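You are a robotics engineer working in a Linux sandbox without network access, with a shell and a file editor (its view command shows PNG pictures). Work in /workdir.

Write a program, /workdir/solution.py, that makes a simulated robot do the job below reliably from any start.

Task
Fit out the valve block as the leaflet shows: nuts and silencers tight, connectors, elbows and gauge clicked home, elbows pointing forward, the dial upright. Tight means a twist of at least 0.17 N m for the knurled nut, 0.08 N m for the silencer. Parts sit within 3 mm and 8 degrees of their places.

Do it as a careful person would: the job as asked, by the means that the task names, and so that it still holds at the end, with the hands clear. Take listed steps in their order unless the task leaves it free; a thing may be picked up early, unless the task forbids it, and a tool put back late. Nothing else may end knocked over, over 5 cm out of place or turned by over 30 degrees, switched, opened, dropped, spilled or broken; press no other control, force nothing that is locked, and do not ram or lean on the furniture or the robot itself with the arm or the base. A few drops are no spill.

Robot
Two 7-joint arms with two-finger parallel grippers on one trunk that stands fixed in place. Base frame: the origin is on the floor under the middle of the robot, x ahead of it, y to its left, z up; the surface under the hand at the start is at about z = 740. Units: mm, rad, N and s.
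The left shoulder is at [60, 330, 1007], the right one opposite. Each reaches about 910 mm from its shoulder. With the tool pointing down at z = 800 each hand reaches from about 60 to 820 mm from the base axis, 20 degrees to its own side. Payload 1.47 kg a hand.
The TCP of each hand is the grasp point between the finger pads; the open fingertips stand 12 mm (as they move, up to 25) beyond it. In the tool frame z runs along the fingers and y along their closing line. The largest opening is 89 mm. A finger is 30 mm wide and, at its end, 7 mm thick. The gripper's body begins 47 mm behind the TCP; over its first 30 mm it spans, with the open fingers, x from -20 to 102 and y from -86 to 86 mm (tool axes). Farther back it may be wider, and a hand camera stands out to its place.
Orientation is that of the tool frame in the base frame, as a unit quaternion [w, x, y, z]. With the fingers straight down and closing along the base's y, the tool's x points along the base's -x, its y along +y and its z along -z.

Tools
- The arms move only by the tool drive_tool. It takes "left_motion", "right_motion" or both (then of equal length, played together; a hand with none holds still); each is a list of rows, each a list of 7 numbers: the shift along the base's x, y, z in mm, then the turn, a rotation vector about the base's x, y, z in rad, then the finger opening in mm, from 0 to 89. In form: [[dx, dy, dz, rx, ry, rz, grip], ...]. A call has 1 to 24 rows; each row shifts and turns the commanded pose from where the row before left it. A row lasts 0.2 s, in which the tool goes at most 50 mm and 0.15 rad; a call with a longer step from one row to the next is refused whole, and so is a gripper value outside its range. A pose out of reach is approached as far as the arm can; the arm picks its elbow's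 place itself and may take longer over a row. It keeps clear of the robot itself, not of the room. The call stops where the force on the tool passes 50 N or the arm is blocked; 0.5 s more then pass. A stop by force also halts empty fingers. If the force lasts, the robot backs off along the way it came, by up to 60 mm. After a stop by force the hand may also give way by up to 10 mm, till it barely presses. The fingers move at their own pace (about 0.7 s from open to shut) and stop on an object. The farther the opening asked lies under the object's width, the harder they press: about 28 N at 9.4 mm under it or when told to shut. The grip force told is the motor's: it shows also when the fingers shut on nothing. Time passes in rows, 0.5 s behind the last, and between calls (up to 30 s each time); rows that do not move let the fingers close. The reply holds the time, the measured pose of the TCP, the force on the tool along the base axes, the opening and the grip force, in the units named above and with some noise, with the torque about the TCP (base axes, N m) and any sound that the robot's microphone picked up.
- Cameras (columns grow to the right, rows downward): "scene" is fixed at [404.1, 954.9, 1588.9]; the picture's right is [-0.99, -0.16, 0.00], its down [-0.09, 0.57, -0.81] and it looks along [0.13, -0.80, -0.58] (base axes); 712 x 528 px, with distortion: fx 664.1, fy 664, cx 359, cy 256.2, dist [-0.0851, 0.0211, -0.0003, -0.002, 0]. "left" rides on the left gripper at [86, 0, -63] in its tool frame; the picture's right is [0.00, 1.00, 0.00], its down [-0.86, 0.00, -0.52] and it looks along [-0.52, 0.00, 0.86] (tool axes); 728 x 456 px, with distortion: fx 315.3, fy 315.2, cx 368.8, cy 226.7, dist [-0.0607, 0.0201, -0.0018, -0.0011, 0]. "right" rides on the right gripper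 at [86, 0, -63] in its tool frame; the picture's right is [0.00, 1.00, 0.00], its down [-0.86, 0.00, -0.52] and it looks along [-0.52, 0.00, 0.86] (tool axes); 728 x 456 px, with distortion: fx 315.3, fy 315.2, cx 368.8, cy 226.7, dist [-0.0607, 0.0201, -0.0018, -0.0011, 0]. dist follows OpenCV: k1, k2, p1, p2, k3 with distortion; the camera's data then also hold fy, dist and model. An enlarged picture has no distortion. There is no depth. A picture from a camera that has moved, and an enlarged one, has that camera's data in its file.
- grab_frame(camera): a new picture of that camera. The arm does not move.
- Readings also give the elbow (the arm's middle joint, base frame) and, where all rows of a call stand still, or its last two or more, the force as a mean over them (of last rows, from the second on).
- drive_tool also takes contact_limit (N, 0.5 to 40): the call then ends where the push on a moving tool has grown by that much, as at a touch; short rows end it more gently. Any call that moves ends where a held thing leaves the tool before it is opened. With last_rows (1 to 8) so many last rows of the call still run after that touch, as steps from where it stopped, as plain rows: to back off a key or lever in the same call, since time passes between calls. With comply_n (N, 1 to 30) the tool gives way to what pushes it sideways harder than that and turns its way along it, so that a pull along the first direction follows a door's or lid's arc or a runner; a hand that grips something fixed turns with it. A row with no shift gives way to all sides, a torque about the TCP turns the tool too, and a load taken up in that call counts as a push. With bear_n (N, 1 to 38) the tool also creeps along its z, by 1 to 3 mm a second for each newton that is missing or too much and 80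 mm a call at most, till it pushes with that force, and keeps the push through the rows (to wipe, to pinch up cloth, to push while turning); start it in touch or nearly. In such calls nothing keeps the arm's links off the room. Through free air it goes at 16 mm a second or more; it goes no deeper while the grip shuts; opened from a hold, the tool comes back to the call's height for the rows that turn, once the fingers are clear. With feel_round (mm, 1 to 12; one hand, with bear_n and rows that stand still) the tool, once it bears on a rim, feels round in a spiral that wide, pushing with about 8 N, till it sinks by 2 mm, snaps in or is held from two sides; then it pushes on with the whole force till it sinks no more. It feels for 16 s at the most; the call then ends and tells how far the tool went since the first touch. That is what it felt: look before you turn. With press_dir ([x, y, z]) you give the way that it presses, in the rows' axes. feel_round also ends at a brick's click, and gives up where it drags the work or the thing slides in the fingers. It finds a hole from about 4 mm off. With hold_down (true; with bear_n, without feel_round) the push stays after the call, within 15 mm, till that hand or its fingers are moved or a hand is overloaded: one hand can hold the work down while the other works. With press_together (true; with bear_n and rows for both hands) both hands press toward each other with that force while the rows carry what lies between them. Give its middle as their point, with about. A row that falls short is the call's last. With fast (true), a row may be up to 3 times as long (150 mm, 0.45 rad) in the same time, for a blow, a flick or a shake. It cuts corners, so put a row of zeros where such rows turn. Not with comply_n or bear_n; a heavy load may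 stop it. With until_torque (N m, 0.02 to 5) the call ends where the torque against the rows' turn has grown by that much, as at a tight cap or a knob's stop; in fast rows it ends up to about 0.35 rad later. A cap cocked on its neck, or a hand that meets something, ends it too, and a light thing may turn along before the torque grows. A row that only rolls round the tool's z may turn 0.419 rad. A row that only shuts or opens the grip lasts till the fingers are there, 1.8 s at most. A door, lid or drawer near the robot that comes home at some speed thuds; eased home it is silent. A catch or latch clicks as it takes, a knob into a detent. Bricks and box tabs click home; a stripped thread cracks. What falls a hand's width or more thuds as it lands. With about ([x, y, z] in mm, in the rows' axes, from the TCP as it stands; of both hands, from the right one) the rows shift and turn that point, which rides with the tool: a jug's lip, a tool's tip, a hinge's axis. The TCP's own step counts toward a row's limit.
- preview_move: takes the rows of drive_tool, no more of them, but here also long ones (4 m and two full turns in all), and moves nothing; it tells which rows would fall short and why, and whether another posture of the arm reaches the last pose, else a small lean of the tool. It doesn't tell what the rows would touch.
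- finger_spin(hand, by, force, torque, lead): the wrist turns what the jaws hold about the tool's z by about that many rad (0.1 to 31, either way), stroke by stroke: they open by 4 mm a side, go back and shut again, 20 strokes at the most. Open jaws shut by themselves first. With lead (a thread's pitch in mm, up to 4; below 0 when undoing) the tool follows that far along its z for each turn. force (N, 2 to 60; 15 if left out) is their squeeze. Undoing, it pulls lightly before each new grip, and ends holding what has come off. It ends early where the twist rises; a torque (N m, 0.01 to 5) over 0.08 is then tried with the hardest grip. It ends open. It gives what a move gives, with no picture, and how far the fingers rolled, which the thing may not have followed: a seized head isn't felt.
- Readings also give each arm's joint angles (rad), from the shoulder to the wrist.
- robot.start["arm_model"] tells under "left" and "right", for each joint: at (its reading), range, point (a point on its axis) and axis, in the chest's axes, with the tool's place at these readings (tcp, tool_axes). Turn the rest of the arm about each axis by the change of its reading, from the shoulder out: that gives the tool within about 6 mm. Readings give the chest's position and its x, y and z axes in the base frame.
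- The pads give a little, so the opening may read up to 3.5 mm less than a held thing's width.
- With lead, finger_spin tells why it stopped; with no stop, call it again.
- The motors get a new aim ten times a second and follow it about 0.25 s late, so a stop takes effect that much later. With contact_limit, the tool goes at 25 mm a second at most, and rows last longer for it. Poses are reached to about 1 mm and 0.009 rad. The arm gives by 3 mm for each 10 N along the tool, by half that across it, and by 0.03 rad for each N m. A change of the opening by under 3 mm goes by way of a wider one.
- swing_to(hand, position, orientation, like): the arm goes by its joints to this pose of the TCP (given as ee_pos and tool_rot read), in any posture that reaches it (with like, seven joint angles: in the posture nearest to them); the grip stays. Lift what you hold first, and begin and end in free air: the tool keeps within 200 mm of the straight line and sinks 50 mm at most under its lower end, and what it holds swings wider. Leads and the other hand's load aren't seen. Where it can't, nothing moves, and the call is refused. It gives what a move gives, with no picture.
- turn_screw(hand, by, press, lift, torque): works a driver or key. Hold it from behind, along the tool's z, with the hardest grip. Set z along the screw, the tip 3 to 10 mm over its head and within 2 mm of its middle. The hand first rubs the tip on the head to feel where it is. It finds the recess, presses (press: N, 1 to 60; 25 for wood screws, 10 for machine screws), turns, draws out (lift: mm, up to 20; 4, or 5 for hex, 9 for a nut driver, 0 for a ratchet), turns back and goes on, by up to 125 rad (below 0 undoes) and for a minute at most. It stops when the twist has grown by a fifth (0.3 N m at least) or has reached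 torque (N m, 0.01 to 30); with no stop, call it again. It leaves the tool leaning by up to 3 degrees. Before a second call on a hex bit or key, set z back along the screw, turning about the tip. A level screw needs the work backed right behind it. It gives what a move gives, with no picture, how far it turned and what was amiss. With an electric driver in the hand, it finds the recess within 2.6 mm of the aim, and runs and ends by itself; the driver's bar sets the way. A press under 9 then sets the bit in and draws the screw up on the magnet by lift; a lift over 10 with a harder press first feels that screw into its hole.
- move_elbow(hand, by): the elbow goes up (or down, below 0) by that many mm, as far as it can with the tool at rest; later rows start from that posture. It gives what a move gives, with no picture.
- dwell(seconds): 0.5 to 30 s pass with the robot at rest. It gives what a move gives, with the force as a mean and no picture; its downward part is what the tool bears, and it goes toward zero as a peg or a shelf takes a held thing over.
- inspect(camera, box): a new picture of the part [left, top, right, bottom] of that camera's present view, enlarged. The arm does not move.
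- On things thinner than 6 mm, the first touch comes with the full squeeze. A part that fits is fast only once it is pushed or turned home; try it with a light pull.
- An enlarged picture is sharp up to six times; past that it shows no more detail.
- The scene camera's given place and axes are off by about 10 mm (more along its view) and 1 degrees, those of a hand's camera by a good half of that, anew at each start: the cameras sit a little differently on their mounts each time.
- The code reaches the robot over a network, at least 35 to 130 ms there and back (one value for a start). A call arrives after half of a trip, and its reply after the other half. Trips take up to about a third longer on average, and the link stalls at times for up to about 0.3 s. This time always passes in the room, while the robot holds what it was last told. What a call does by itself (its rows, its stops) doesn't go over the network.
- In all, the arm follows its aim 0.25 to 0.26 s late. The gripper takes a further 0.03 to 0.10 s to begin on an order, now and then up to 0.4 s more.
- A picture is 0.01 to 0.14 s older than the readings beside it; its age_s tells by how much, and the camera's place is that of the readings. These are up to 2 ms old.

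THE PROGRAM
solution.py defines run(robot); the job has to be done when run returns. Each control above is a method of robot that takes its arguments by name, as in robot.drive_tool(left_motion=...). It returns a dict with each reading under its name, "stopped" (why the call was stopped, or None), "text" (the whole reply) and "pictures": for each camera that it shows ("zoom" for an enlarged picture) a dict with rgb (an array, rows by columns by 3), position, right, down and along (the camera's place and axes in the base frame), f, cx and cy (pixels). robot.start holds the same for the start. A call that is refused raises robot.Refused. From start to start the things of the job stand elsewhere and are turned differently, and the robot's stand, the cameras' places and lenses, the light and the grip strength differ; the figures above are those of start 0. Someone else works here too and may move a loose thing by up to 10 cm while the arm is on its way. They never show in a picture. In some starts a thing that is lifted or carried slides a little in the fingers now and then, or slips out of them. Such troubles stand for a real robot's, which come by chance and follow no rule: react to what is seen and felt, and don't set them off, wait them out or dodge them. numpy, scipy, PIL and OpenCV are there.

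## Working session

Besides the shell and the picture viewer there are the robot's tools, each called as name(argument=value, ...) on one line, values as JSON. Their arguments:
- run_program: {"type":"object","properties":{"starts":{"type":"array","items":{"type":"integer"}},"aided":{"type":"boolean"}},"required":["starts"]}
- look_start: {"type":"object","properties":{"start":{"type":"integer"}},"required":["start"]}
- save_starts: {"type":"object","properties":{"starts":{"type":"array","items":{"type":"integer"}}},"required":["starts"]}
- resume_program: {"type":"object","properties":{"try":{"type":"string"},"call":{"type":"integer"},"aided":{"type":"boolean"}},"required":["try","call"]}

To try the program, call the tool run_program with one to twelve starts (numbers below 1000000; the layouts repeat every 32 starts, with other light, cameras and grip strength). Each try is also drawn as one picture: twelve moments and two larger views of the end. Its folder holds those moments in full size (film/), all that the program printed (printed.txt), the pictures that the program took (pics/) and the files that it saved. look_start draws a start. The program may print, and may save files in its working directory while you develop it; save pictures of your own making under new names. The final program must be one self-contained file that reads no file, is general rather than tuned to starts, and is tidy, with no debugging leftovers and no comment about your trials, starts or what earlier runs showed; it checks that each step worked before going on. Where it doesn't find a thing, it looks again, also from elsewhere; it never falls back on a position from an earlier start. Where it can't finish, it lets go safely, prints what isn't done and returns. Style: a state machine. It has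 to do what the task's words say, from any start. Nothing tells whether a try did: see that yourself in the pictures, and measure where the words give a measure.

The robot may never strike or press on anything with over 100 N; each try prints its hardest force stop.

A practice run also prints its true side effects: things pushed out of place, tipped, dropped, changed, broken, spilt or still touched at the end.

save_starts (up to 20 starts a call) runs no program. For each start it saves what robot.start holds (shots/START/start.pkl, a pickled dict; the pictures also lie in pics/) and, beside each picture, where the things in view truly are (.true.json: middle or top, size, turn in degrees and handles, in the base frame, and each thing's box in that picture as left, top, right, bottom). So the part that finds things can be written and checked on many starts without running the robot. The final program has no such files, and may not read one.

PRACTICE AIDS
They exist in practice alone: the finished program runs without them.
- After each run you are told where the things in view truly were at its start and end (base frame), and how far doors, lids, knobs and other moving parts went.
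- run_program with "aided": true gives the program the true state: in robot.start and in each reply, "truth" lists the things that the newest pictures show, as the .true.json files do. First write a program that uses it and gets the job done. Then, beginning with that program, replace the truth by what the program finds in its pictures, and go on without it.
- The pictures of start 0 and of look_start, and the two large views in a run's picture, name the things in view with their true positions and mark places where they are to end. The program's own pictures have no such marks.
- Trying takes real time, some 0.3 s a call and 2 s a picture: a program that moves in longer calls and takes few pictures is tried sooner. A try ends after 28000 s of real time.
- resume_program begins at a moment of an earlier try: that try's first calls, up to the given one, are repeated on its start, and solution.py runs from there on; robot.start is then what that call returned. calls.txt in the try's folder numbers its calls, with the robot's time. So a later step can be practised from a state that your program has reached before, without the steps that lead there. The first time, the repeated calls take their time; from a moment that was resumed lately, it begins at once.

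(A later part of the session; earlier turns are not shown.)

```bash
cd /workdir && cat src/l_find.py src/l_world.py
```

```text
# ------------------------------------------------------------------------- finding the parts

CHANCE = np.random.default_rng(0)
ANY_TURNS = Rotation.from_quat(CHANCE.normal(size=(2500, 4))).as_matrix()
LEVEL_SPREAD = (3, 3, 0.5, 0.002, 0.002, 0.15)
FREE_SPREAD = (3, 3, 3, 0.15, 0.15, 0.15)
SEATED_SPREAD = (0.5, 0.5, 3, 0.003, 0.003, 0.15)


def coverage(kind, turns, centres, evidence):
    """For many placings of a part: the area by which it explains the views better, and the area in sight."""
    points, colours, areas = kind.looks
    turns, centres = np.float32(turns), np.float32(centres)
    gains, in_sight = np.zeros((2, len(turns)))
    for seen in evidence:
        sides = (np.einsum("nab,na->nb", turns, np.float32(seen.view.eye) - centres) @ kind.SIDES.T).argmax(1)
        pixels, shown = seen.locate((points[sides] - kind.heart) @ turns.transpose(0, 2, 1) + centres[:, None])
        gains += areas[sides] * (seen.gain(colours[sides], pixels) * shown).mean(1)
        in_sight += areas[sides] * shown.mean(1)
    return gains, in_sight


def agreement(kind, pose, evidence):
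    """How well a part at a pose explains the views, from -1 to 1. None where too little of it is in sight."""
    gains, in_sight = coverage(kind, pose[None, :3, :3], apply(pose, kind.heart)[None], evidence)
    return gains[0] / in_sight[0] if in_sight[0] > 0.55 * kind.looks[2].mean() else None


def depth_below(kind, turns):
    """How far a part reaches down from its heart."""
    return -((kind.tips - kind.heart) @ turns[:, 2].T).min(0)


def climb(kind, turns, centres, evidence, ground=None):
    """The best poses that a random search reaches from given placings. On a ground, they only slide and spin."""
    def settle(turns, centres):
        lowest = depth_below(kind, turns)
        if ground is None:
            centres[:, 2] = np.maximum(centres[:, 2], BENCH_Z - 0.5 + lowest)
        else:
            level = ground.at(centres)
            in_hole = (turns[:, 2, 2] > 0.9) & (level > RACK_TOP - 1)
            centres[:, 2] = level + np.where(in_hole, kind.heart[2] + kind.proud, lowest)
        return coverage(kind, turns, centres, evidence)[0]

    tries = 20
    runners, free, steps = (30, np.ones(6), (3.5, 3, 2.5, 2, 1.5, 1.2, 0.8)) if ground is None else \
        (10, np.array([1, 1, 0, 0, 0, 1]), (3.5, 2.5, 1.6, 1.0))
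    best = np.argsort(-settle(turns, centres))[:runners]
    for step in steps:
        moves = CHANCE.normal(size=(len(best), tries, 6)) * step * free
        moves[:, 0] = 0
        turns = Rotation.from_rotvec(moves[..., 3:].reshape(-1, 3) / 16).as_matrix() @ np.repeat(turns[best], tries, 0)
        centres = (centres[best, None] + moves[..., :3]).reshape(-1, 3)
        scores = settle(turns, centres)
        best = scores.reshape(-1, tries).argmax(1) + np.arange(0, len(scores), tries)
    return [frame(turns[k], centres[k] - turns[k] @ kind.heart) for k in best[np.argsort(-scores[best])]]


def difference(kind, pose, other):
    """How far the part at one pose is shifted and turned from the part at another, symmetry aside."""
    apart = norm(apply(pose, kind.shape.centre) - apply(other, kind.shape.centre))
    between = inverse(other) @ pose
    tilt = math.acos(np.clip(between[2, 2], -1, 1))
    spin = wrap(heading((align(between[:3, 2], Z) @ between)[:3, 0]), kind.period) if kind.period else 0.0
    return apart, math.hypot(tilt, spin)


@dataclass(eq=False)
class Part:
    kind: Kind
    pose: np.ndarray
    level: bool = True          # it rests on a level face
    agreement: float = 1.0
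    support: float = 1.0
    seat: object = None         # where it is fitted

    @property
    def heart(self):
        return apply(self.pose, self.kind.heart)

    @property
    def item(self):
        return self.kind.shape, self.pose

    @property
    def merit(self):
        return 0.6 * self.agreement + self.support + (0.07 if self.kind.holes else 0.2) * self.level

    @property
    def likely(self):
        """Whether its colours and its edges both speak for it, or its edges beyond doubt."""
        return (self.agreement > 0.12 and self.support > max(0.62, 0.85 - 0.6 * self.agreement)
                or self.agreement > -0.25 and self.support > 0.88)

    def intrudes(self, items):
        """Whether its body would stand inside something else."""
        points = self.kind.looks[0].reshape(-1, 3)[::37]
        return (distance_to(items, apply(self.pose, points[points[:, 2] > 0])) < -2.5).mean() > 0.03


def read_dial(pose, views):
    """The gauge's pose, turned about its axis so that the needle lies where the views show it."""
    angles = np.radians(np.arange(360))
    spokes = np.arange(4, 12, 0.5)[:, None, None] * np.stack([np.cos(angles), np.sin(angles), 0 * angles], 1)
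    points, redness = apply(pose, spokes + 16 * Z), np.zeros(360)
    for view in views:
        if unit(view.eye - pose[:3, 3]) @ pose[:3, 2] > 0.3:
            red = np.clip(tones(view.sample(view.rgb, points), view.tint)[1] - 0.15, 0, 0.6)
            redness += view.scale_at(pose[:3, 3]) * (red * view.shows(view.project(points))).mean(0)
    if redness.max() < 0.1:
        return pose
    weights = np.maximum(redness - redness.max() / 2, 0) * (np.cos(angles - angles[redness.argmax()]) > 0.97)
    return pose @ turn((np.angle(weights @ np.exp(1j * angles)) - NEEDLE) * Z)


def fit_part(kind, guess, views, *settings):
    fit = fit_edges(kind.shape, guess, views, *settings)
    if kind.shape is GAUGE:
        fit.pose = read_dial(fit.pose, views)
    return fit


def fit_in_hand(kind, held, view, width):
    """How a part sits between the pads: as it was taken, unless the picture shows that it slid."""
    fingers = [(finger_shape(width - 3), view.tool)]        # edges close by the pads mislead
    taken, axes = view.tool @ held, view.tool[:3, :3]
    centre = apply(taken, kind.shape.centre)
    lean = round(math.atan2(axes[2, 0], -axes[2, 2]), 1)
    downs = np.array([(math.sin(angle), 0, math.cos(angle)) for angle in {0.0, lean, -lean}])

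    def fit(step, spread, reaches=(2, 1.3, 0.8, 0.5, 0.3), count=300):
        guess = nudge(taken, np.r_[axes @ step[:3], axes @ step[3:]], centre)
        root = np.kron(np.eye(2), axes) * spread
        return fit_part(kind, guess, [view], reaches, root @ root.T, count, fingers, True)

    def step_of(found):
        return np.r_[(apply(found.pose, kind.shape.centre) - centre) @ axes, turn_of(found.pose @ inverse(taken)) @ axes]

    def merit(found):
        """Its support, less what speaks against any other slide than a short one downward."""
        step = step_of(found)
        along, across = downs @ step[:3], np.cross(downs, step[:3])[:, 1]
        sliding = np.minimum(0.028 * along ** 2, np.where(along > 0, 0.04 + 0.005 * along, 1))
        return found.support - min((sliding + 0.02 * across ** 2).min() + 2 * step[4] ** 2, 0.25)

    fits = [fit(np.zeros(6), (1.5, 0.5, 0.5, 0.004, 0.02, 0.02))]
    loose = (1, 0.5, 1.5, 0.004, 0.06, 0.02)
    fits += [fit(np.r_[length * down, 0, 0, 0], loose) for down in downs for length in (2.5, 5, 8, 11)]
    if max(map(merit, fits)) < 0.65:
        rough = [fit(np.array([x, 0, z, 0, tilt, 0]), (5, 0.5, 5, 0.004, 0.15, 0.02), (2.5, 1.5, 0.8), 120)
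                 for x in range(-9, 10, 3) for z in (-3, 2, 7, 12) for tilt in (-0.25, 0, 0.25)]
        fits.append(fit(step_of(max(rough, key=merit)), loose))
    return max(fits, key=merit)


def sharpen(kind, pose, level, evidence, blockers):
    """The part that a rough pose leads to, made exact by its edges."""
    views = [seen.view for seen in evidence[:4]]
    fit = fit_part(kind, pose, views, (2, 1.3, 0.8, 0.5), LEVEL_SPREAD if level else FREE_SPREAD, 160, blockers)
    return Part(kind, fit.pose, level, agreement(kind, fit.pose, evidence) or -1.0, fit.support)


def find_at(kind, spot, evidence, ground, blockers, known=None):
    """The part that suits the views best near a spot. known: what was found there before."""
    def placings(turns, reach):
        centres = spot + CHANCE.uniform(-reach, reach, (len(turns), 3)) * kind.shape.radius
        centres[:, 2] = ground.at(centres) + depth_below(kind, turns) + CHANCE.uniform(0, 6, len(turns))
        return turns, centres

    def merit(find):
        return find.merit - 0.3 * find.intrudes(blockers) - (not find.likely)

    def convincing():
        return finds and max(find.merit for find in finds) > 1.3

    finds = [sharpen(kind, known.pose, known.level, evidence, blockers)] if known else []
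    yaws = Rotation.from_rotvec(np.arange(500)[:, None] * Z * 2.4).as_matrix()
    for rests in ([UPRIGHT, *kind.rests], [UPSIDE_DOWN, *kind.sides[::len(kind.sides) // 5 + 1]]):
        if not convincing():
            turns = np.vstack([yaws @ rest[:3, :3] for rest in rests])
            pose = climb(kind, *placings(turns, 0.3), evidence[:3], ground)[0]
            finds.append(sharpen(kind, pose, True, evidence, blockers))
    if not convincing():
        poses = [find.pose for find in finds]
        for pose in climb(kind, *placings(ANY_TURNS, 0.2), evidence[:3]):
            if len(poses) < len(finds) + 3 and all(difference(kind, pose, other)[1] > 0.3 for other in poses[len(finds):]):
                poses.append(pose)
        finds += [sharpen(kind, pose, False, evidence, blockers) for pose in poses]
    return max(finds, key=merit)


def hints(kind, evidence, spots):
    """How strongly the views show the kind's colours, unexplained, over each of a grid of spots."""
    width = 0.2 * kind.looks[2].mean() ** 0.5 / norm(spots[1, 0, :2] - spots[0, 0, :2])
    layers = []
    for share in (0.5, 0.9):
        above = np.float32(spots + share * np.ptp(kind.tips @ kind.rests[0][2, :3]) * Z)
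        gains, counts = np.zeros((2, *spots.shape[:2]), np.float32)
        for seen in evidence:
            pixels, shown = seen.locate(above)
            gains += shown * np.max([seen.gain(PALETTE.index(colour), pixels) for colour in kind.colours], 0)
            counts += shown
        layers.append(cv2.GaussianBlur(np.where(counts > 0, gains / np.maximum(counts, 1), -0.5), (0, 0), width))
    return np.max(layers, 0)


def best_views(evidence, point, count):
    """The views that show a point, the closest and steepest first."""
    around = np.float32(point + 12 * np.vstack([np.eye(3), -np.eye(3)[:2]]))
    shares = [seen.locate(around)[1].mean() for seen in evidence]
    order = sorted(range(len(evidence)), key=lambda k: -shares[k] ** 2 * evidence[k].view.scale_at(point)
                   * unit(evidence[k].view.eye - point)[2])
    return [evidence[k] for k in order[:count] if shares[k] > 0.5]


def find_all(kind, evidence, spots, ground, blockers, tries):
    """The parts of a kind that the views show over some spots and that are not yet known, the best first.

    Also gives the places where its colours show, but no such part could be made out.
    """
    strengths, finds, doubts = hints(kind, evidence, spots), [], []
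    for _ in range(tries):
        cell = np.unravel_index(strengths.argmax(), strengths.shape)
        if strengths[cell] < 0.1:
            break
        near = best_views(evidence, spots[cell] + 12 * Z, 5)
        strengths[norm((spots - spots[cell])[..., :2]) < kind.shape.radius] = -1
        if near:
            find = find_at(kind, spots[cell], near, ground, blockers)
            if find.likely and not find.intrudes(blockers + [other.item for other in finds]):
                finds.append(find)
                strengths[norm((spots - find.heart)[..., :2]) < kind.shape.radius] = -1
            else:
                doubts.append(spots[cell] + 12 * Z)
    return sorted(finds, key=lambda find: -find.merit), doubts


# --------------------------------------------------------------------------- what stands where

class World:
    """What is known of the bench: the furnishings, and the parts that are not in a hand."""

    def __init__(self):
        self.leaflet, self.trays, self.ground, self.bare = None, {}, None, None
        self.parts = []
        self.doubts = {}            # for each kind, where the latest views showed its colours unexplained
        self.overview_key, self.overview_relief = None, None

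    def tall(self):
        """What the arms must keep away from. Till the leaflet is found, it may stand anywhere behind the block."""
        leaflets = [self.leaflet] if self.leaflet is not None else [shift(110, y, BENCH_Z) for y in (-120, 300)]
        return [(ROOM, HERE)] + [(LEAFLET, pose) for pose in leaflets]

    def furnishings(self):
        trays = [(TRAYS[colour], pose) for colour, pose in self.trays.items()]
        return [(BENCH, HERE), (FIXTURE, HERE), (BYSTANDERS, HERE)] + self.tall() + trays

    def items(self, without=()):
        return self.furnishings() + [part.item for part in self.parts if part not in without]

    def loose(self, kind=None):
        return [part for part in self.parts if part.seat is None and kind in (None, part.kind)]

    def overview(self):
        """A coarse relief for moves through the air. It allows for a loose part at any place."""
        fitted = [part.item for part in self.parts if part.seat]
        if self.overview_key != len(fitted):
            self.overview_key = len(fitted)
            self.overview_relief = Relief([(FIXTURE, HERE), (BYSTANDERS, HERE)] + fitted, (0, 0), 640, 6.0, BENCH_Z + 56)
        return self.overview_relief

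    def lay_out(self, views):
        """Finds the leaflet and the trays."""
        leaflet = find_leaflet(views)
        self.leaflet = self.leaflet if leaflet is None else leaflet
        for colour in TRAYS:
            pose = find_tray(views, colour)
            if pose is not None:
                self.trays[colour] = pose
        self.ground = Relief([(FIXTURE, HERE)] + [(TRAYS[colour], pose) for colour, pose in self.trays.items()],
                             (0, 60), 500, 2.0)
        self.bare = Relief(self.furnishings()[1:], (0, 50), 600, 1.5)

    def relief(self, without=()):
        """A fine relief for work close to things."""
        return self.bare.plus(part.item for part in self.parts if part not in without)

    def headroom(self, tool, opening, load=None):
        """How far the tool must rise for the pads and their load to be clear over all that is near them."""
        points = pad_points(round(opening))
        points = apply(tool, points if load is None else np.vstack([points, load]))
        relief = Relief(self.items(), tool[:3, 3], 90, 1.5)
        tops = relief.at(points, 9)
        return max((tops - points[:, 2])[tops < 100].max(initial=-9) + 7, 0)

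    def update(self, views, centre, radius, target=None, held=()):
        """Brings the loose parts round a point up to date. A target is measured anew, and given back if still there."""
        fixed = self.items(without=self.loose())
        evidence = [Evidence(view, fixed) for view in views]
        scores = {part: agreement(part.kind, part.pose, best_views(evidence, part.heart, 3))
                  for part in self.loose() if part is not target and norm(part.heart - centre) < radius + 80}
        self.parts = [part for part in self.parts if part is not target and (scores.get(part) or 1) > 0.05]
        confirmed = [part for part in self.loose() if scores.get(part)]
        self.paint(evidence, [part for part in self.loose() if part in scores])
        if target:
            near = best_views(evidence, target.heart, 3)
            again = near and find_at(target.kind, target.heart, near, self.ground, self.items(), target)
            target = again if again and again.likely else None
            if target:
                self.parts.append(target)
                confirmed.append(target)
                self.paint(evidence, [target])
        spots = self.spots(centre, radius)
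        for kind in KINDS.values():
            self.add_finds(kind, evidence, spots, confirmed, kind.count - sum(part.kind is kind for part in held))
        return target

    def spots(self, centre, radius):
        """A grid of points on the ground round a point."""
        xs, ys = (np.arange(max(middle - radius, low), min(middle + radius, high), 3.0)
                  for middle, low, high in zip(centre, (-272, -402), (340, 560)))
        spots = level_grid(xs, ys, 0)
        spots[..., 2] = self.ground.at(spots)
        return spots

    def add_finds(self, kind, evidence, spots, confirmed, count):
        """Adds the parts that the views newly show. One too many means that a part out of sight was moved here."""
        room = count - sum(part.kind is kind and bool(part.seat or part in confirmed) for part in self.parts)
        if room <= 0:
            return
        finds, self.doubts[kind] = find_all(kind, evidence, spots, self.ground, self.items(), room + 2)
        finds = finds[:room]
        for find in finds:
            if sum(part.kind is kind for part in self.parts) >= count:
                if find.support < 0.75:
                    continue
                unseen = [part for part in self.loose(kind) if part not in confirmed and part not in finds]
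                self.parts.remove(min(unseen, key=lambda part: norm(part.heart - find.heart)))
            self.parts.append(find)
        self.paint(evidence, [find for find in finds if find in self.parts])

    @staticmethod
    def paint(evidence, parts):
        for seen in evidence if parts else ():
            seen.paint([part.item for part in parts])
```

```bash
cd /workdir && cat src/o_scout.py src/xdev.py src/k_arm.py
```

```text
# ------------------------------------------------------------------------------ looking about

def off_axis(cameras, point):
    return norm(np.cross(cameras[:, :3, 2], unit(point - cameras[:, :3, 3])))


def facing(point, side):
    """A cost for cameras that favours a straight look at a point from one side."""
    return lambda cameras: 3 * norm(unit(cameras[:, :3, 3] - point) - side) + 2 * off_axis(cameras, point)


class Scout:
    """Finds out with the hand cameras where everything is."""

    def __init__(self, world, pilot):
        self.world, self.pilot = world, pilot

    def nearest_first(self, point):
        return self.pilot.arms[::-1] if point[1] > 170 else self.pilot.arms

    def view_by_either(self, point, span, distances, cost):
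        return next(filter(None, (self.pilot.look(arm, point, span, distances, cost) for arm in self.nearest_first(point))), None)

    def top_view(self, arm, point, span=330, distance=300):
        return self.pilot.look(arm, np.array(point, float), span, (distance, distance + 40),
                               lambda cameras: facing(point, Z)(cameras) + np.abs(cameras[:, 0, 0]))

    def slant_view(self, arm, yaw, lean):
        """The block and the rack, seen with the tool turned and leant by about so much."""
        point = np.array([-65.0, 20 + 40 * arm.side, 0])
        wanted = turn(arm.side * yaw * Z) @ turn(lean * Y) @ DOWN @ CAMERA_IN_TOOL
        return self.pilot.look(arm, point, 280, (260,), lambda cameras: (
            3 * norm(turn_of(cameras @ inverse(wanted))) + 2 * off_axis(cameras, point)))

    def close_views(self, point, count, span=110):
        """Near views of a point from different sides, past what stands round it."""
        relief, views = self.world.relief(), []

        def cost(cameras):
            lines = unit(cameras[:, :3, 3] - point)
            blocked = ~relief.clears(point + lines[:, None] * np.arange(35, 110, 8)[:, None], 7.5, 0)
            alike = sum(np.abs(lines[:, :2] @ unit(view.eye - point)[:2]) for view in views)
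            return (2 * off_axis(cameras, point) + 4 * np.abs(lines[:, 2] - 0.85) + 2 * blocked + 4 * alike
                    + 0.004 * norm(cameras[:, :3, 3] - point) + CHANCE.uniform(0, 0.1, len(cameras)))

        for _ in range(count):
            views += filter(None, [self.view_by_either(point, span, (180, 220, 270), cost)])
        return views

    def sweep(self, arm, jitter=0.0):
        """Views from above of the arm's half of the bench."""
        rows = (100, 300) if arm.side > 0 else (-100, -290)
        spots = [(x, y, BENCH_Z) for k, y in enumerate(rows) for x in (-170, -30, 110)[::1 - 2 * k]]
        views = [self.top_view(arm, spot + CHANCE.uniform(-jitter, jitter, 3) * (1, 1, 0)) for spot in spots]
        return list(filter(None, views))

    def find_block(self):
        """Puts the block's frame roughly in place."""
        arms = self.pilot.arms
        views = itertools.chain((arm.first_picture() for arm in arms),
                                (self.top_view(arm, (-60, y, 0), 500, 380) for arm in arms for y in (0, 120, -120)))
        fit = next(filter(None, (view and sight_fixture(view, 200) for view in views)), None)
        if not fit:
            raise Setback("the valve block is not in sight")
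        base = inverse(shift(*fit.pose[:2, 3]) @ turn(heading(fit.pose[:3, 0]) * Z)) @ arms[0].base
        for arm in arms:
            arm.set_stand(base, arm.mount)

    def survey(self):
        """Calibrates the cameras on the block, and finds the leaflet, the trays and the parts."""
        self.find_block()
        slant, steep, sightings = [], [], []
        for arm in self.pilot.arms:
            for count, (yaw, lean) in enumerate(((0, 0.04), (1.57, 0.54), (3.14, 0.24), (4.6, 0.24), (0.8, 0.3), (2.3, 0.3))):
                if count < 4 or sum(view.arm is arm for view, _ in sightings) < 3:
                    view = self.slant_view(arm, yaw, lean)
                    slant += filter(None, [view])
                    sightings += self.sightings([view])
            if not any(view.arm is arm for view, _ in sightings):
                raise Setback(f"the {arm.hand} camera does not see the valve block")
            steep += self.sweep(arm)
        calibrate(sightings + self.sightings(steep), self.pilot.arms)
        for arm in self.pilot.arms:
            arm.tint = camera_tint([view for view in slant + steep if view.arm is arm])
        for view in slant + steep:
            view.settle()
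        self.world.lay_out(steep)
        self.world.update(slant + steep, np.zeros(3), 600)

    @staticmethod
    def sightings(views):
        fits = [(view, sight_fixture(view, 30)) for view in views if view]
        return [(view, fit) for view, fit in fits if fit]

    def read_leaflet(self):
        """The elbows' colours, from left to right."""
        if self.world.leaflet is None:
            raise Setback("the leaflet is not in sight")
        point = apply(self.world.leaflet, ELBOWS_ON_PAGE.mean(0))
        for yaw in (0, 0.5, -0.5):
            side = apply(turn((yaw + CHANCE.uniform(-0.2, 0.2)) * Z), (-0.62, 0, 0.78))
            view = self.view_by_either(point, 160, (260, 320), facing(point, side))
            colours = view and read_elbow_colours(view, self.world.leaflet)
            if colours:
                return colours
        raise Setback("the leaflet cannot be read")

    def searching_views(self, kind, places):
        """Ever other views in which a part may show, each with the middle and the radius of what they cover."""
        for place in places:
            place = np.array([*place[:2], BENCH_Z])
            views = filter(None, (self.top_view(arm, place) for arm in self.nearest_first(place)))
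            yield list(itertools.islice(views, 1)), place, 220
        yield [view for arm in self.pilot.arms for view in self.sweep(arm, 45)], np.zeros(3), 600
        for place in self.world.doubts.get(kind, []):
            yield self.close_views(place, 2, 130), place, 70

    def search(self, kind, places):
        """Looks for a part of a kind: round some places, all over the bench, then from close by where in doubt."""
        known = len(self.world.loose(kind))
        for views, centre, radius in self.searching_views(kind, places):
            if views:
                self.world.update(views, centre, radius)
            if len(self.world.loose(kind)) > known:
                return




# ---- dev tail
import pickle,time,traceback,os
np.set_printoptions(suppress=True,precision=2,linewidth=200)
_log=open('log.txt','w'); _print=print; _J=[]; _S=['']; _N=[0,0]; _EV=[]; _T0=time.time(); _LIMIT=5400; _MAXC=2200
def log(*a): _log.write(' '.join(('%.2f'%x if isinstance(x,(float,np.floating)) else str(x)) for x in a)+'\n'); _log.flush()
_SB=[0]; _MAXSB=22
def print(*a): _SB[0]+=1; log('!!',*a)
class Spy:
    def __init__(s,r): s.r=r; s.start=r.start; s.Refused=r.Refused
    def __getattr__(s,name):
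        def f(**kw):
            _N[0]+=1
            if _N[0]>_MAXC or _SB[0]>_MAXSB or time.time()-_T0>_LIMIT: raise RuntimeError('dev limit')
            try: r=getattr(s.r,name)(**kw)
            except s.r.Refused as e: log('   REFUSED',name,e,np.round(kw.get('like',0),2)); raise
            _N[1]=r.get('t',_N[1])
            if name=='inspect': return r
            h=kw.get('hand') or ('left' if 'left_motion' in kw else 'right'); j=_J[0]; a=j.pilot.arms[h=='left']
            w,x,y,z=r[h+'_tool_rot']; T=a.origin@frame(Rotation.from_quat([x,y,z,w]).as_matrix(),r[h+'_ee_pos'])
            L=[l for l in r['text'].split('\n') if l and not l.startswith(('left_','right_','chest','t:','right joints','left joints','stopped'))]
            opts={k:v for k,v in kw.items() if k in('contact_limit','bear_n','feel_round','by','until_torque','torque')}
            rel='' if j.held is None or j.goal is None else 'rel %s'%((T@j.held)[:3,3]-j.goal[:3,3])
            log('   ',_N[0],name[:5],h[0],opts or '','t%.0f'%r['t'],T[:3,3].round(1),rel,'F',np.array(r[h+'_contact_force']),'Tz',r[h+'_ft_torque'][2],'w',r[h+'_width'],'q',np.round(r[h+'_joint angles'],1),'room %.0f'%j.pilot.arm_room(a,np.array([r[h+'_joint angles']]))[0],'STOP '+re.sub(r'stopped in | \(.* hand\)|the force on the tool changed.*','',r['stopped']) if r['stopped'] else '','| '+' / '.join(L) if L else '')
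            return r
        return f
def _wrap(name):
    f=getattr(Job,name)
    def g(s):
        log('#',name,s.seat,'call',_N[0],'cpu %.0f'%time.process_time())
        _S[0]=name; r=f(s)
        if name=='read':
            log('parts',[(p.kind.name,p.heart.round().tolist(),round(float(p.merit),2)) for p in s.world.parts]); log('colours',[q.kind.name for q in s.seats[14:18]])
        if name=='examine' and r==s.approach:
            m=s.move; l=[np.degrees(math.acos(np.clip(-(P@m.tool)[2,2],-1,1))) for P in (s.part.pose,m.goal)]
            log('  part',s.part.heart,'tilt %.0f'%np.degrees(math.acos(min(1,s.part.pose[2,2]))),s.part.level,s.part.agreement,s.part.support,'move',m.arm.hand,m.purpose,m.width,m.gaps,'lean',np.round(l),'tool',m.tool[:3,3],'goal',m.goal[:3,3])
        if name in('read','choose','finish','recover'):
            pickle.dump(dict(ev=_EV,start={k:v for k,v in s.pilot.arms[0].robot.start.items() if k!='pictures'},base=s.pilot.arms[0].base,drifts=[(inverse(a.base)@a.origin)[:3,3] for a in s.pilot.arms],mounts=[a.mount for a in s.pilot.arms],tints=[a.tint for a in s.pilot.arms],leaflet=s.world.leaflet,trays=s.world.trays),open('ev.pkl','wb'))
        return r
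    setattr(Job,name,g)
for _n in STATES: _wrap(_n)
_pic=Arm.picture
def _picture(s,t,span):
    v=_pic(s,t,span); v.call=_N[0]; j=_J[0]
    _EV.append(dict(what='view',call=v.call,hand=s.hand,told=v.told,reading=v.reading,f=v.focal,c=v.middle,opening=v.opening,parts=[(p.kind.name,p.pose,p.level,bool(p.seat)) for p in j.world.parts],seat=str(j.seat)))
    log('    pic',v.call,s.hand[0],'eye',v.eye.round(),'at',np.round(t)); return v
Arm.picture=_picture
_fit=fit_edges
def fit_edges(shape,guess,views,reaches,spread,count=300,blockers=(),in_hand=False):
    f=_fit(shape,guess,views,reaches,spread,count,blockers,in_hand); j=_J[0]
    if j.seats and count!=120 and hasattr(views[0],'call') and (f.support>0.6 or _S[0] not in('examine','search','recover')):
        name=next((k.name for k in KINDS.values() if k.shape is shape),'fixture'); R=views[0].tool[:3,:3] if in_hand else np.eye(3)
        at=apply(inverse(guess),j.goal[:3,3]) if shape is FIXTURE and j.goal is not None else shape.centre
        _EV.append(dict(what='fit',calls=[v.call for v in views],name=name,guess=guess,pose=f.pose,support=f.support,in_hand=in_hand,width=j.move and j.move.width))
        log('    fit',name,'hand' if in_hand else len(views),f.support,f.in_sight,(apply(f.pose,at)-apply(guess,at))@R,np.degrees(turn_of(f.pose@inverse(guess))@R))
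    return f
def run(robot):
    j=Job.__new__(Job); _J.append(j); j.__init__(Spy(robot))
    try: j.run()
    except Exception: log(traceback.format_exc()); _print(traceback.format_exc()[-600:])
    _print('t %.0f cpu %.0f calls %d'%(_N[1],time.process_time(),_N[0]),'effort',{str(k)[4:].replace(' at y = ',''):v for k,v in j.effort.items() if v>2},'left',[str(q)[4:] for q in j.seats if not q.part])
# ---------------------------------------------------------------------------------- the arms

MIDDLE_OF_REACH = (570, -140)       # the search for the block begins round this point of the base frame


class Setback(Exception):
    """A step did not work out, and the state machine has to take stock."""


class Arm:
    """One arm: what it last reported, what it was last told, and its plain moves."""

    def __init__(self, robot, hand):
        self.robot, self.hand = robot, hand
        self.side = 1 if hand == "left" else -1
        self.lens, self.tint = robot.start["pictures"][hand], None
        self.heard, self.grip = "", WIDEST
        self.note(robot.start)
        self.camera = inverse(self.reading) @ camera_pose(self.lens)
        self.set_stand(inverse(shift(*MIDDLE_OF_REACH, BLOCK_OVER_FLOOR)), HERE)

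    def set_stand(self, base, mount, drift=(0, 0, 0)):
        """Sets the robot's base frame, how the camera sits against its given pose, and how the tool's readings are off."""
        self.base, self.mount, self.origin = base, mount, base @ shift(*drift)
        self.aim, start = self.pose, self.robot.start
        chest = frame(np.array(start["chest axes"]).T, start["chest position"])
        self.chain = Chain(start["arm_model"][self.hand], base @ chest, self.side)

    @property
    def pose(self):
        return self.origin @ self.reading

    def note(self, reply):
        """Takes in a reply. Gives why the call was stopped, or None."""
        w, x, y, z = reply[self.hand + "_tool_rot"]
        self.reading = frame(Rotation.from_quat([x, y, z, w]).as_matrix(), reply[self.hand + "_ee_pos"])
        self.joints = np.array(reply[self.hand + "_joint angles"])
        self.opening = reply[self.hand + "_width"]
        self.heard += " ".join(re.findall(r"heard: .*", reply.get("text", "")))
        return reply.get("stopped")

    def rows(self, steps, **options):
        """Plays rows of a shift and a turn, with the grip as last set. Gives why they were stopped, or None."""
        for done in range(0, len(steps), 24):
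            batch = np.array(steps[done:done + 24])
            motion = np.c_[(batch.reshape(-1, 3) @ self.base[:3, :3]).reshape(-1, 6), np.full(len(batch), self.grip)]
            stopped = self.note(self.robot.drive_tool(**{self.hand + "_motion": motion.tolist()}, **options))
            for step in batch:
                self.aim = nudge(self.aim, step, self.aim[:3, 3])
            if stopped or "bear_n" in options:
                self.aim = self.pose
            if stopped:
                return stopped
        return None

    def rest(self, count, **options):
        return self.rows(np.zeros((count, 6)), **options)

    def bearing(self, force):
        """The options with which rows bear straight down."""
        return {"bear_n": force, "press_dir": (-Z @ self.base[:3, :3]).tolist()}

        self.grip = min(opening, WIDEST)
        return self.rest(1)

    def drive(self, poses, stride, **options):
        """Goes straight to a pose, or from pose to pose, in rows no longer than stride."""
        steps, stops = [], [self.aim, *np.reshape(poses, (-1, 4, 4))]
        for start, end in zip(stops, stops[1:]):
            way = np.concatenate([end[:3, 3] - start[:3, 3], turn_of(end @ inverse(start))])
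            count = int(max(norm(way[:3]) / stride, norm(way[3:]) / 0.145)) + 1
            steps += [way / count] * count
        return self.rows(steps, **options)

    def spin(self, angle, torque):
        """Screws on what stands between the fingers. Gives the robot's report."""
        reply = self.robot.finger_spin(hand=self.hand, by=angle, force=15, torque=torque, lead=1.0)
        self.note(reply)
        self.aim, self.grip = self.pose, self.opening
        return reply["text"]

    def swing(self, pose, joints, splits=2):
        """Goes to a pose by the joints; by halves, and at last in rows, where the robot refuses."""
        told = inverse(self.origin) @ pose
        x, y, z, w = Rotation.from_matrix(told[:3, :3]).as_quat().tolist()
        try:
            stopped = self.note(self.robot.swing_to(hand=self.hand, position=told[:3, 3].tolist(),
                                                    orientation=[w, x, y, z], like=joints.tolist()))
        except self.robot.Refused:
            if splits and np.abs(joints - self.joints).max() > 0.3:
                middle = (self.joints + joints) / 2
                self.swing(self.chain.tool_poses(middle[None])[0], middle, splits - 1)
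                self.swing(pose, joints, splits - 1)
                return
            stopped = self.drive(pose, 5, contact_limit=10)
        self.aim = self.pose if stopped else pose
        if stopped:
            raise Setback(f"the {self.hand} arm was {stopped}")

    def roll_to(self, angle):
        """Rolls the hand about its own axis, till the last joint stands at an angle."""
        sense = self.chain.roll_sense
        self.swing(self.aim @ turn((angle - sense * self.joints[6]) * Z), np.r_[self.joints[:6], sense * angle])

    def picture(self, target, span):
        """An enlarged picture, about span mm high, round a point."""
        size = np.array(self.lens["rgb"].shape[1::-1])
        seen = apply(inverse(self.pose @ self.camera @ self.mount), target)
        half = size * np.clip(span * self.lens["f"] / seen[2] / size[1], 1 / 6, 1) / 2
        middle = np.clip(seen[:2] / seen[2] * self.lens["f"] + (self.lens["cx"], self.lens["cy"]), half, size - half)
        reply = self.robot.inspect(camera=self.hand, box=[*(middle - half).tolist(), *(middle + half).tolist()])
        return View(reply["pictures"]["zoom"], self)

    def first_picture(self):
        """The start picture, rid of its distortion."""
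        f, cx, cy = (self.lens[key] for key in ("f", "cx", "cy"))
        matrix = np.array([[f, 0, cx], [0, f, cy], [0, 0, 1]], float)
        rgb = cv2.undistort(self.lens["rgb"], matrix, np.array(self.lens.get("dist", np.zeros(5)), float))
        return View({**self.lens, "rgb": rgb}, self)
```

```bash
cd /workdir && cat src/p_job.py
```

```text
# ------------------------------------------------------------------------------------ the job

PATIENCE = 24           # moves and setbacks at one seat, after which it is left


class Job:
    """The state machine. Each state is a method that gives the next state, or raises Setback."""

    def __init__(self, robot):
        self.world = World()
        self.pilot = Pilot(robot, self.world)
        self.scout = Scout(self.world, self.pilot)
        self.planner = Planner(self.world, self.pilot)
        self.seats, self.seat = [], None
        self.part, self.move = None, None
        self.held = None            # the part's pose in the tool frame, while it is in the hand
        self.goal = None            # where it is to go, as last seen
        self.misses = 0             # tries at that goal
        self.trail = []             # where the part in work has been, the latest first
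        self.trouble = []           # where parts could not be taken
        self.effort = collections.Counter()

    def run(self):
        state = self.survey
        while state:
            try:
                state = state()
            except Setback as setback:
                print(f"{self.seat or 'the bench'}: {setback}")
                self.effort[self.seat] += 1
                state = self.recover if self.effort[self.seat] < PATIENCE + 8 else None
        for missing in [seat for seat in self.seats if not seat.part] if self.seats else ["the whole job"]:
            print(f"Not done: {missing}.")

    @property
    def arm(self):
        return self.move.arm

    @property
    def load(self):
        return None if self.held is None else apply(self.held, self.part.kind.points)

    @property
    def height(self):
        """Of the part in the hand, over its goal."""
        return (self.arm.pose @ self.held)[2, 3] - self.goal[2, 3]

    def tool_at(self, height):
        """The tool's pose that has the part in the hand so high over its goal."""
        return raised(self.goal, height) @ inverse(self.held)

    def failures(self, place):
        return sum(norm(place - spot) < 15 for spot in self.trouble)

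    def check_hold(self):
        if not -4.5 < self.arm.opening - self.move.width < 3:
            raise Setback("the part slipped in the fingers")

    def let_go(self):
        self.part.pose, self.part.level = self.arm.pose @ self.held, False
        self.world.parts.append(self.part)
        self.held = None
        self.arm.set_grip(max(self.move.width, self.arm.opening) + 2 * self.move.gaps[1])

    def seen_seated(self, part, seat, views):
        """Whether a part is seen to sit at its seat. In doubt, it is looked at from other sides."""
        others = self.world.items(without=[part])
        for attempt in range(3):
            views = self.scout.close_views(part.heart, 2) if attempt else views
            if views:
                fit = fit_part(part.kind, part.pose, views, (3, 2, 1.3, 0.8, 0.5), SEATED_SPREAD, 300, others)
                apart, turned = difference(part.kind, fit.pose, frame(seat.pose[:3, :3], part.pose[:3, 3]))
                if fit.support > 0.55 and apart < 2.5 and turned < 0.11:
                    part.pose = seat.place @ turn(heading((inverse(seat.place) @ fit.pose)[:3, 0]) * Z)
                    return True
        return False

    # Finding a part and taking it.

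    def survey(self):
        self.scout.survey()
        return self.read

    def read(self):
        self.seats = leaflet_steps(self.scout.read_leaflet())
        return self.choose

    def choose(self):
        """Takes up the next seat, with the part in work or else the leftmost that gave no trouble.

        Till the coils are on, the parts that they would hem in are brought into the open.
        """
        self.seat = next((seat for seat in self.seats if not seat.part and self.effort[seat] < PATIENCE
                          and (not seat.carrier or seat.carrier.part)), None)
        if not self.seat:
            return self.review
        self.effort[self.seat] += 1
        parts = self.world.loose(self.seat.kind)
        if not parts:
            return self.search
        self.part = min(parts, key=lambda part: (not self.seat.has_entered(part.pose), self.failures(part.heart),
                                                 all(norm(part.heart - place) > 40 for place in self.trail[:1]),
                                                 -part.heart[1]))
        early = self.seat.kind.shape in (SILENCER, COIL) and self.effort[self.seat] < PATIENCE / 2
        if early and not self.seat.has_entered(self.part.pose):
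            untried = [part for part in self.world.loose() if not self.failures(part.heart)]
            self.part = self.planner.soon_hemmed_in(untried, self.seats) or self.part
        return self.examine

    def search(self):
        self.scout.search(self.seat.kind, self.trail[:2])
        if not self.world.loose(self.seat.kind):
            raise Setback("no such part is in sight")
        return self.choose

    def examine(self):
        """Measures the part from close by, and plans the next move."""
        place = self.part.heart
        self.trail = [place]
        views = self.scout.close_views(place, 2 if self.part.kind.holes or not self.part.level else 1)
        part = self.world.update(views, place, 70, self.part) if views else self.part
        if not part:
            print(f"{self.seat}: the part is not where it was")
            return self.search
        self.move = self.planner.plan(part, self.seat, self.failures(place))
        if not self.move:
            self.trouble.append(place)
            raise Setback("there is no way to take the part")
        self.part = self.move.part
        return self.approach

    def approach(self):
        """Brings the fingers over the part, and makes sure that it is still there."""
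        part, move, arm = self.part, self.move, self.arm
        tool = part.pose @ move.tool
        self.trouble.append(part.heart)
        arm.set_grip(move.width + 2 * move.gaps[0])
        self.pilot.come_over(arm, tool)
        self.pilot.glide(arm, raised(tool, self.world.headroom(tool, arm.grip)))
        self.trouble.pop()
        view = arm.picture(part.heart, 80)
        spread = (1.5, 1.5, 0.4, 0.002, 0.002, 0.06) if part.level else (1, 1, 0.6, 0.03, 0.03, 0.06)
        fit = fit_part(part.kind, part.pose, [view], (2, 1.3, 0.8, 0.5), spread, 200, self.world.items(without=[part]))
        if fit.in_sight > 0.12:
            apart, turned = difference(part.kind, fit.pose, part.pose)
            if fit.support < 0.55 or apart > 3.5 or turned > 0.2:
                raise Setback("the part does not lie as it did")
            part.pose = fit.pose
        self.pilot.glide(arm, raised(part.pose @ move.tool, arm.aim[2, 3] - tool[2, 3]), 0.5)
        return self.drag if move.purpose == "drag" else self.grasp

    def drag(self):
        """Slides the part, under the shut fingertips, out from where it cannot be gripped."""
        part, move, arm = self.part, self.move, self.arm
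        way = (move.goal - part.pose)[:3, 3] * (1, 1, 0)
        arm.drive(raised(part.pose @ move.tool, -5), 2, contact_limit=2)
        arm.drive(shift(*way) @ arm.aim, 3, **arm.bearing(4))
        part.pose = shift(*way) @ part.pose
        self.trail.insert(0, part.heart)
        self.pilot.leave(arm)
        return self.choose

    def grasp(self):
        part, move, arm = self.part, self.move, self.arm
        tool = part.pose @ move.tool
        self.trouble.append(part.heart)
        if arm.drive(tool, 5, contact_limit=5):
            raise Setback("a finger met something on the way down")
        arm.set_grip(0)
        if not -4 < arm.opening - move.width < 1.5:
            arm.set_grip(move.width + 2 * move.gaps[0])
            raise Setback("the fingers did not close on the part as they should")
        self.trouble.pop()
        self.world.parts.remove(part)
        self.held = shift(*apply(inverse(arm.pose), tool[:3, 3]) * (1, 0, 1)) @ inverse(move.tool)
        self.goal, self.misses = move.goal, 0
        if move.purpose == "fit" and self.seat.has_entered(part.pose):
            return self.reseat
        return self.carry

    # Bringing it to its goal.

    def carry(self):
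        hover = self.tool_at(self.move.entry + 15)
        self.pilot.lift(self.arm, self.load)
        self.check_hold()
        self.pilot.carry(self.arm, hover, self.load)
        self.check_hold()
        self.pilot.glide(self.arm, hover)
        self.check_hold()
        return self.set_down if self.move.purpose == "ground" else self.aim

    def set_down(self):
        self.arm.drive(self.tool_at(-12), 2, contact_limit=3)
        return self.release

    def aim(self):
        """Measures, in one picture, how the part sits in the fingers and where its goal is."""
        arm, move, kind = self.arm, self.move, self.part.kind
        view = arm.picture((apply(arm.pose @ self.held, kind.shape.centre) + self.goal[:3, 3]) / 2, 120)
        fit = fit_in_hand(kind, self.held, view, move.width)
        if fit.support < 0.5:
            raise Setback("the part does not sit in the fingers as it should")
        self.held = inverse(view.tool) @ fit.pose
        blockers = [(finger_shape(move.width), view.tool), (kind.shape, fit.pose)] + [part.item for part in self.world.parts]
        on_coil = move.purpose == "fit" and self.seat.carrier and self.seat.joint == "click"
        shape, pose = self.seat.carrier.part.item if on_coil else (FIXTURE, HERE)
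        fit = fit_edges(shape, pose, [view], (1.5, 1, 0.6, 0.4), (1, 1, 0.3, 0.001, 0.001, 0.03 if on_coil else 0.002),
                        300 if on_coil else 1500, [item for item in blockers if item[1] is not pose])
        self.goal = fit.pose @ inverse(pose) @ move.goal
        return self.lower

    def lower(self):
        """Lets the part down till it touches, and feels for the hole if it stays on the rim."""
        arm, move = self.arm, self.move
        self.pilot.glide(arm, self.tool_at(move.entry + 3), 0.4)
        self.check_hold()
        arm.heard = ""
        arm.drive(self.tool_at(-2), 2, contact_limit=4)
        self.check_hold()
        joint = self.seat.joint if move.purpose == "fit" else "slide"
        home, before = move.entry - 0.5 if joint == "screw" else 1.5, math.inf
        while home < self.height < before - 2 and not arm.heard:
            before = self.height
            arm.rest(2, feel_round=4, **arm.bearing(20 if joint == "click" else 9))
            self.check_hold()
        if self.height > home + (0.3 if joint == "screw" else 1):
            raise Setback("the part does not go in")
        self.seat.fast = False
        return {"slide": self.release, "click": self.click, "screw": self.screw}[joint]

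    def reseat(self):
        """Goes on with a part that was found partly home, without drawing it out."""
        self.goal = frame(self.goal[:3, :3], np.r_[self.part.pose[:2, 3], self.goal[2, 3]])
        if self.seat.joint == "screw":
            return self.tighten
        self.arm.heard = ""
        if self.arm.drive(self.tool_at(self.height), 2, until_torque=0.3):
            raise Setback("the part cannot be turned")
        self.arm.drive(self.tool_at(-2), 2, contact_limit=4)
        return self.click if self.seat.joint == "click" else self.release

    def click(self):
        """Pushes till the part is heard to snap in."""
        for force in (12, 20, 30, None):
            if self.arm.heard:
                self.seat.fast = self.arm.heard.endswith("snap")
            if self.seat.fast:
                return self.release
            if force:
                self.arm.rest(5, **self.arm.bearing(force))
        raise Setback("the part does not click home")

    def screw(self):
        """Starts the thread without letting go."""
        arm = self.arm
        axis = (arm.pose @ self.held)[:3, 3]
        arm.drive([nudge(arm.pose, np.r_[0, 0, 0, -angle * Z], axis) for angle in np.linspace(0, FIRST_TURN, 19)[1:]],
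                  10, **arm.bearing(5))
        return self.tighten

    def tighten(self):
        """Spins the part down with the fingers along its axis, till the twist is reached."""
        arm, seat = self.arm, self.seat
        hold, height = seat.kind.holds[0], self.height
        self.let_go()

        def centred(over):
            upright = align(arm.pose[:3, 2], -Z) @ arm.pose
            tip = (hold.middle[2] - hold.depths[0] + fingertip(hold.width) + max(over, 2.5)) * Z
            return self.pilot.within_reach(arm, frame(upright[:3, :3], self.goal[:3, 3] + tip))

        self.pilot.glide(arm, centred(height))
        for portion in range(7):
            arm.roll_to(-FIRST_TURN / 2)
            self.pilot.glide(arm, centred(height - 2 * portion - 1), 0.6)
            if "rose" in arm.spin(12, seat.torque):
                return self.check
            if arm.opening < hold.width - 5:
                break
        raise Setback("the part does not get tight")

    def release(self):
        self.let_go()
        if self.move.purpose == "fit":
            return self.check
        self.part.level = True
        self.trail.insert(0, self.part.heart)
        self.pilot.leave(self.arm)
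        return self.choose

    def check(self):
        """Sees that the part sits where it belongs."""
        part, seat = self.part, self.seat
        part.pose = frame(seat.place[:3, :3], self.goal[:3, 3])
        self.trail = [part.heart]
        self.pilot.leave(self.arm)
        self.arm.set_grip(WIDEST)
        if not self.seen_seated(part, seat, [self.arm.picture(part.heart, 110)]):
            raise Setback("the part does not sit as it should")
        part.seat, seat.part, self.trail = seat, part, []
        return self.choose

    # Setbacks, and the end.

    def recover(self):
        """Gets the hands into free air, and goes on from what they hold."""
        if not self.seats:
            return self.survey if self.world.leaflet is None else self.read
        if self.held is None:
            for arm in self.pilot.arms:
                self.pilot.leave(arm)
            return self.choose
        self.arm.rest(3)
        if self.arm.opening < 2:
            self.trail.insert(0, (self.arm.pose @ self.held)[:3, 3])
            self.held = None
            self.arm.drive(raised(self.arm.pose, 25), 8, contact_limit=10)
            self.pilot.leave(self.arm)
            return self.search
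        self.misses += 1
        if self.misses > 4:
            self.arm.drive(raised(self.arm.pose, -200), 8, contact_limit=3)
            self.let_go()
            return self.recover
        if self.misses > 2 or not -4.5 < self.arm.opening - self.move.width < 3:
            self.move = self.planner.put_down(self.move) or self.move
            self.move.width, self.goal = round(self.arm.opening) + 1, self.move.goal
        return self.carry

    def review(self):
        """Looks over all that is fitted once more."""
        self.effort[None] += 1
        views = [self.scout.view_by_either(np.array([0.0, y, 15]), 200, (240, 280), facing((0, y, 15), (-0.5, 0, 0.87)))
                 for y in (70, -70)]
        amiss = [seat for seat in self.seats if seat.part and self.effort[None] < 6
                 and not self.seen_seated(seat.part, seat, list(filter(None, views)))]
        for seat in amiss:
            print(f"{seat}: the part no longer sits as it should")
            seat.part.seat, seat.part = None, None
        return self.choose if amiss else self.finish

    def finish(self):
        for arm in self.pilot.arms:
            self.pilot.park(arm)


def run(robot):
    Job(robot).run()
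```

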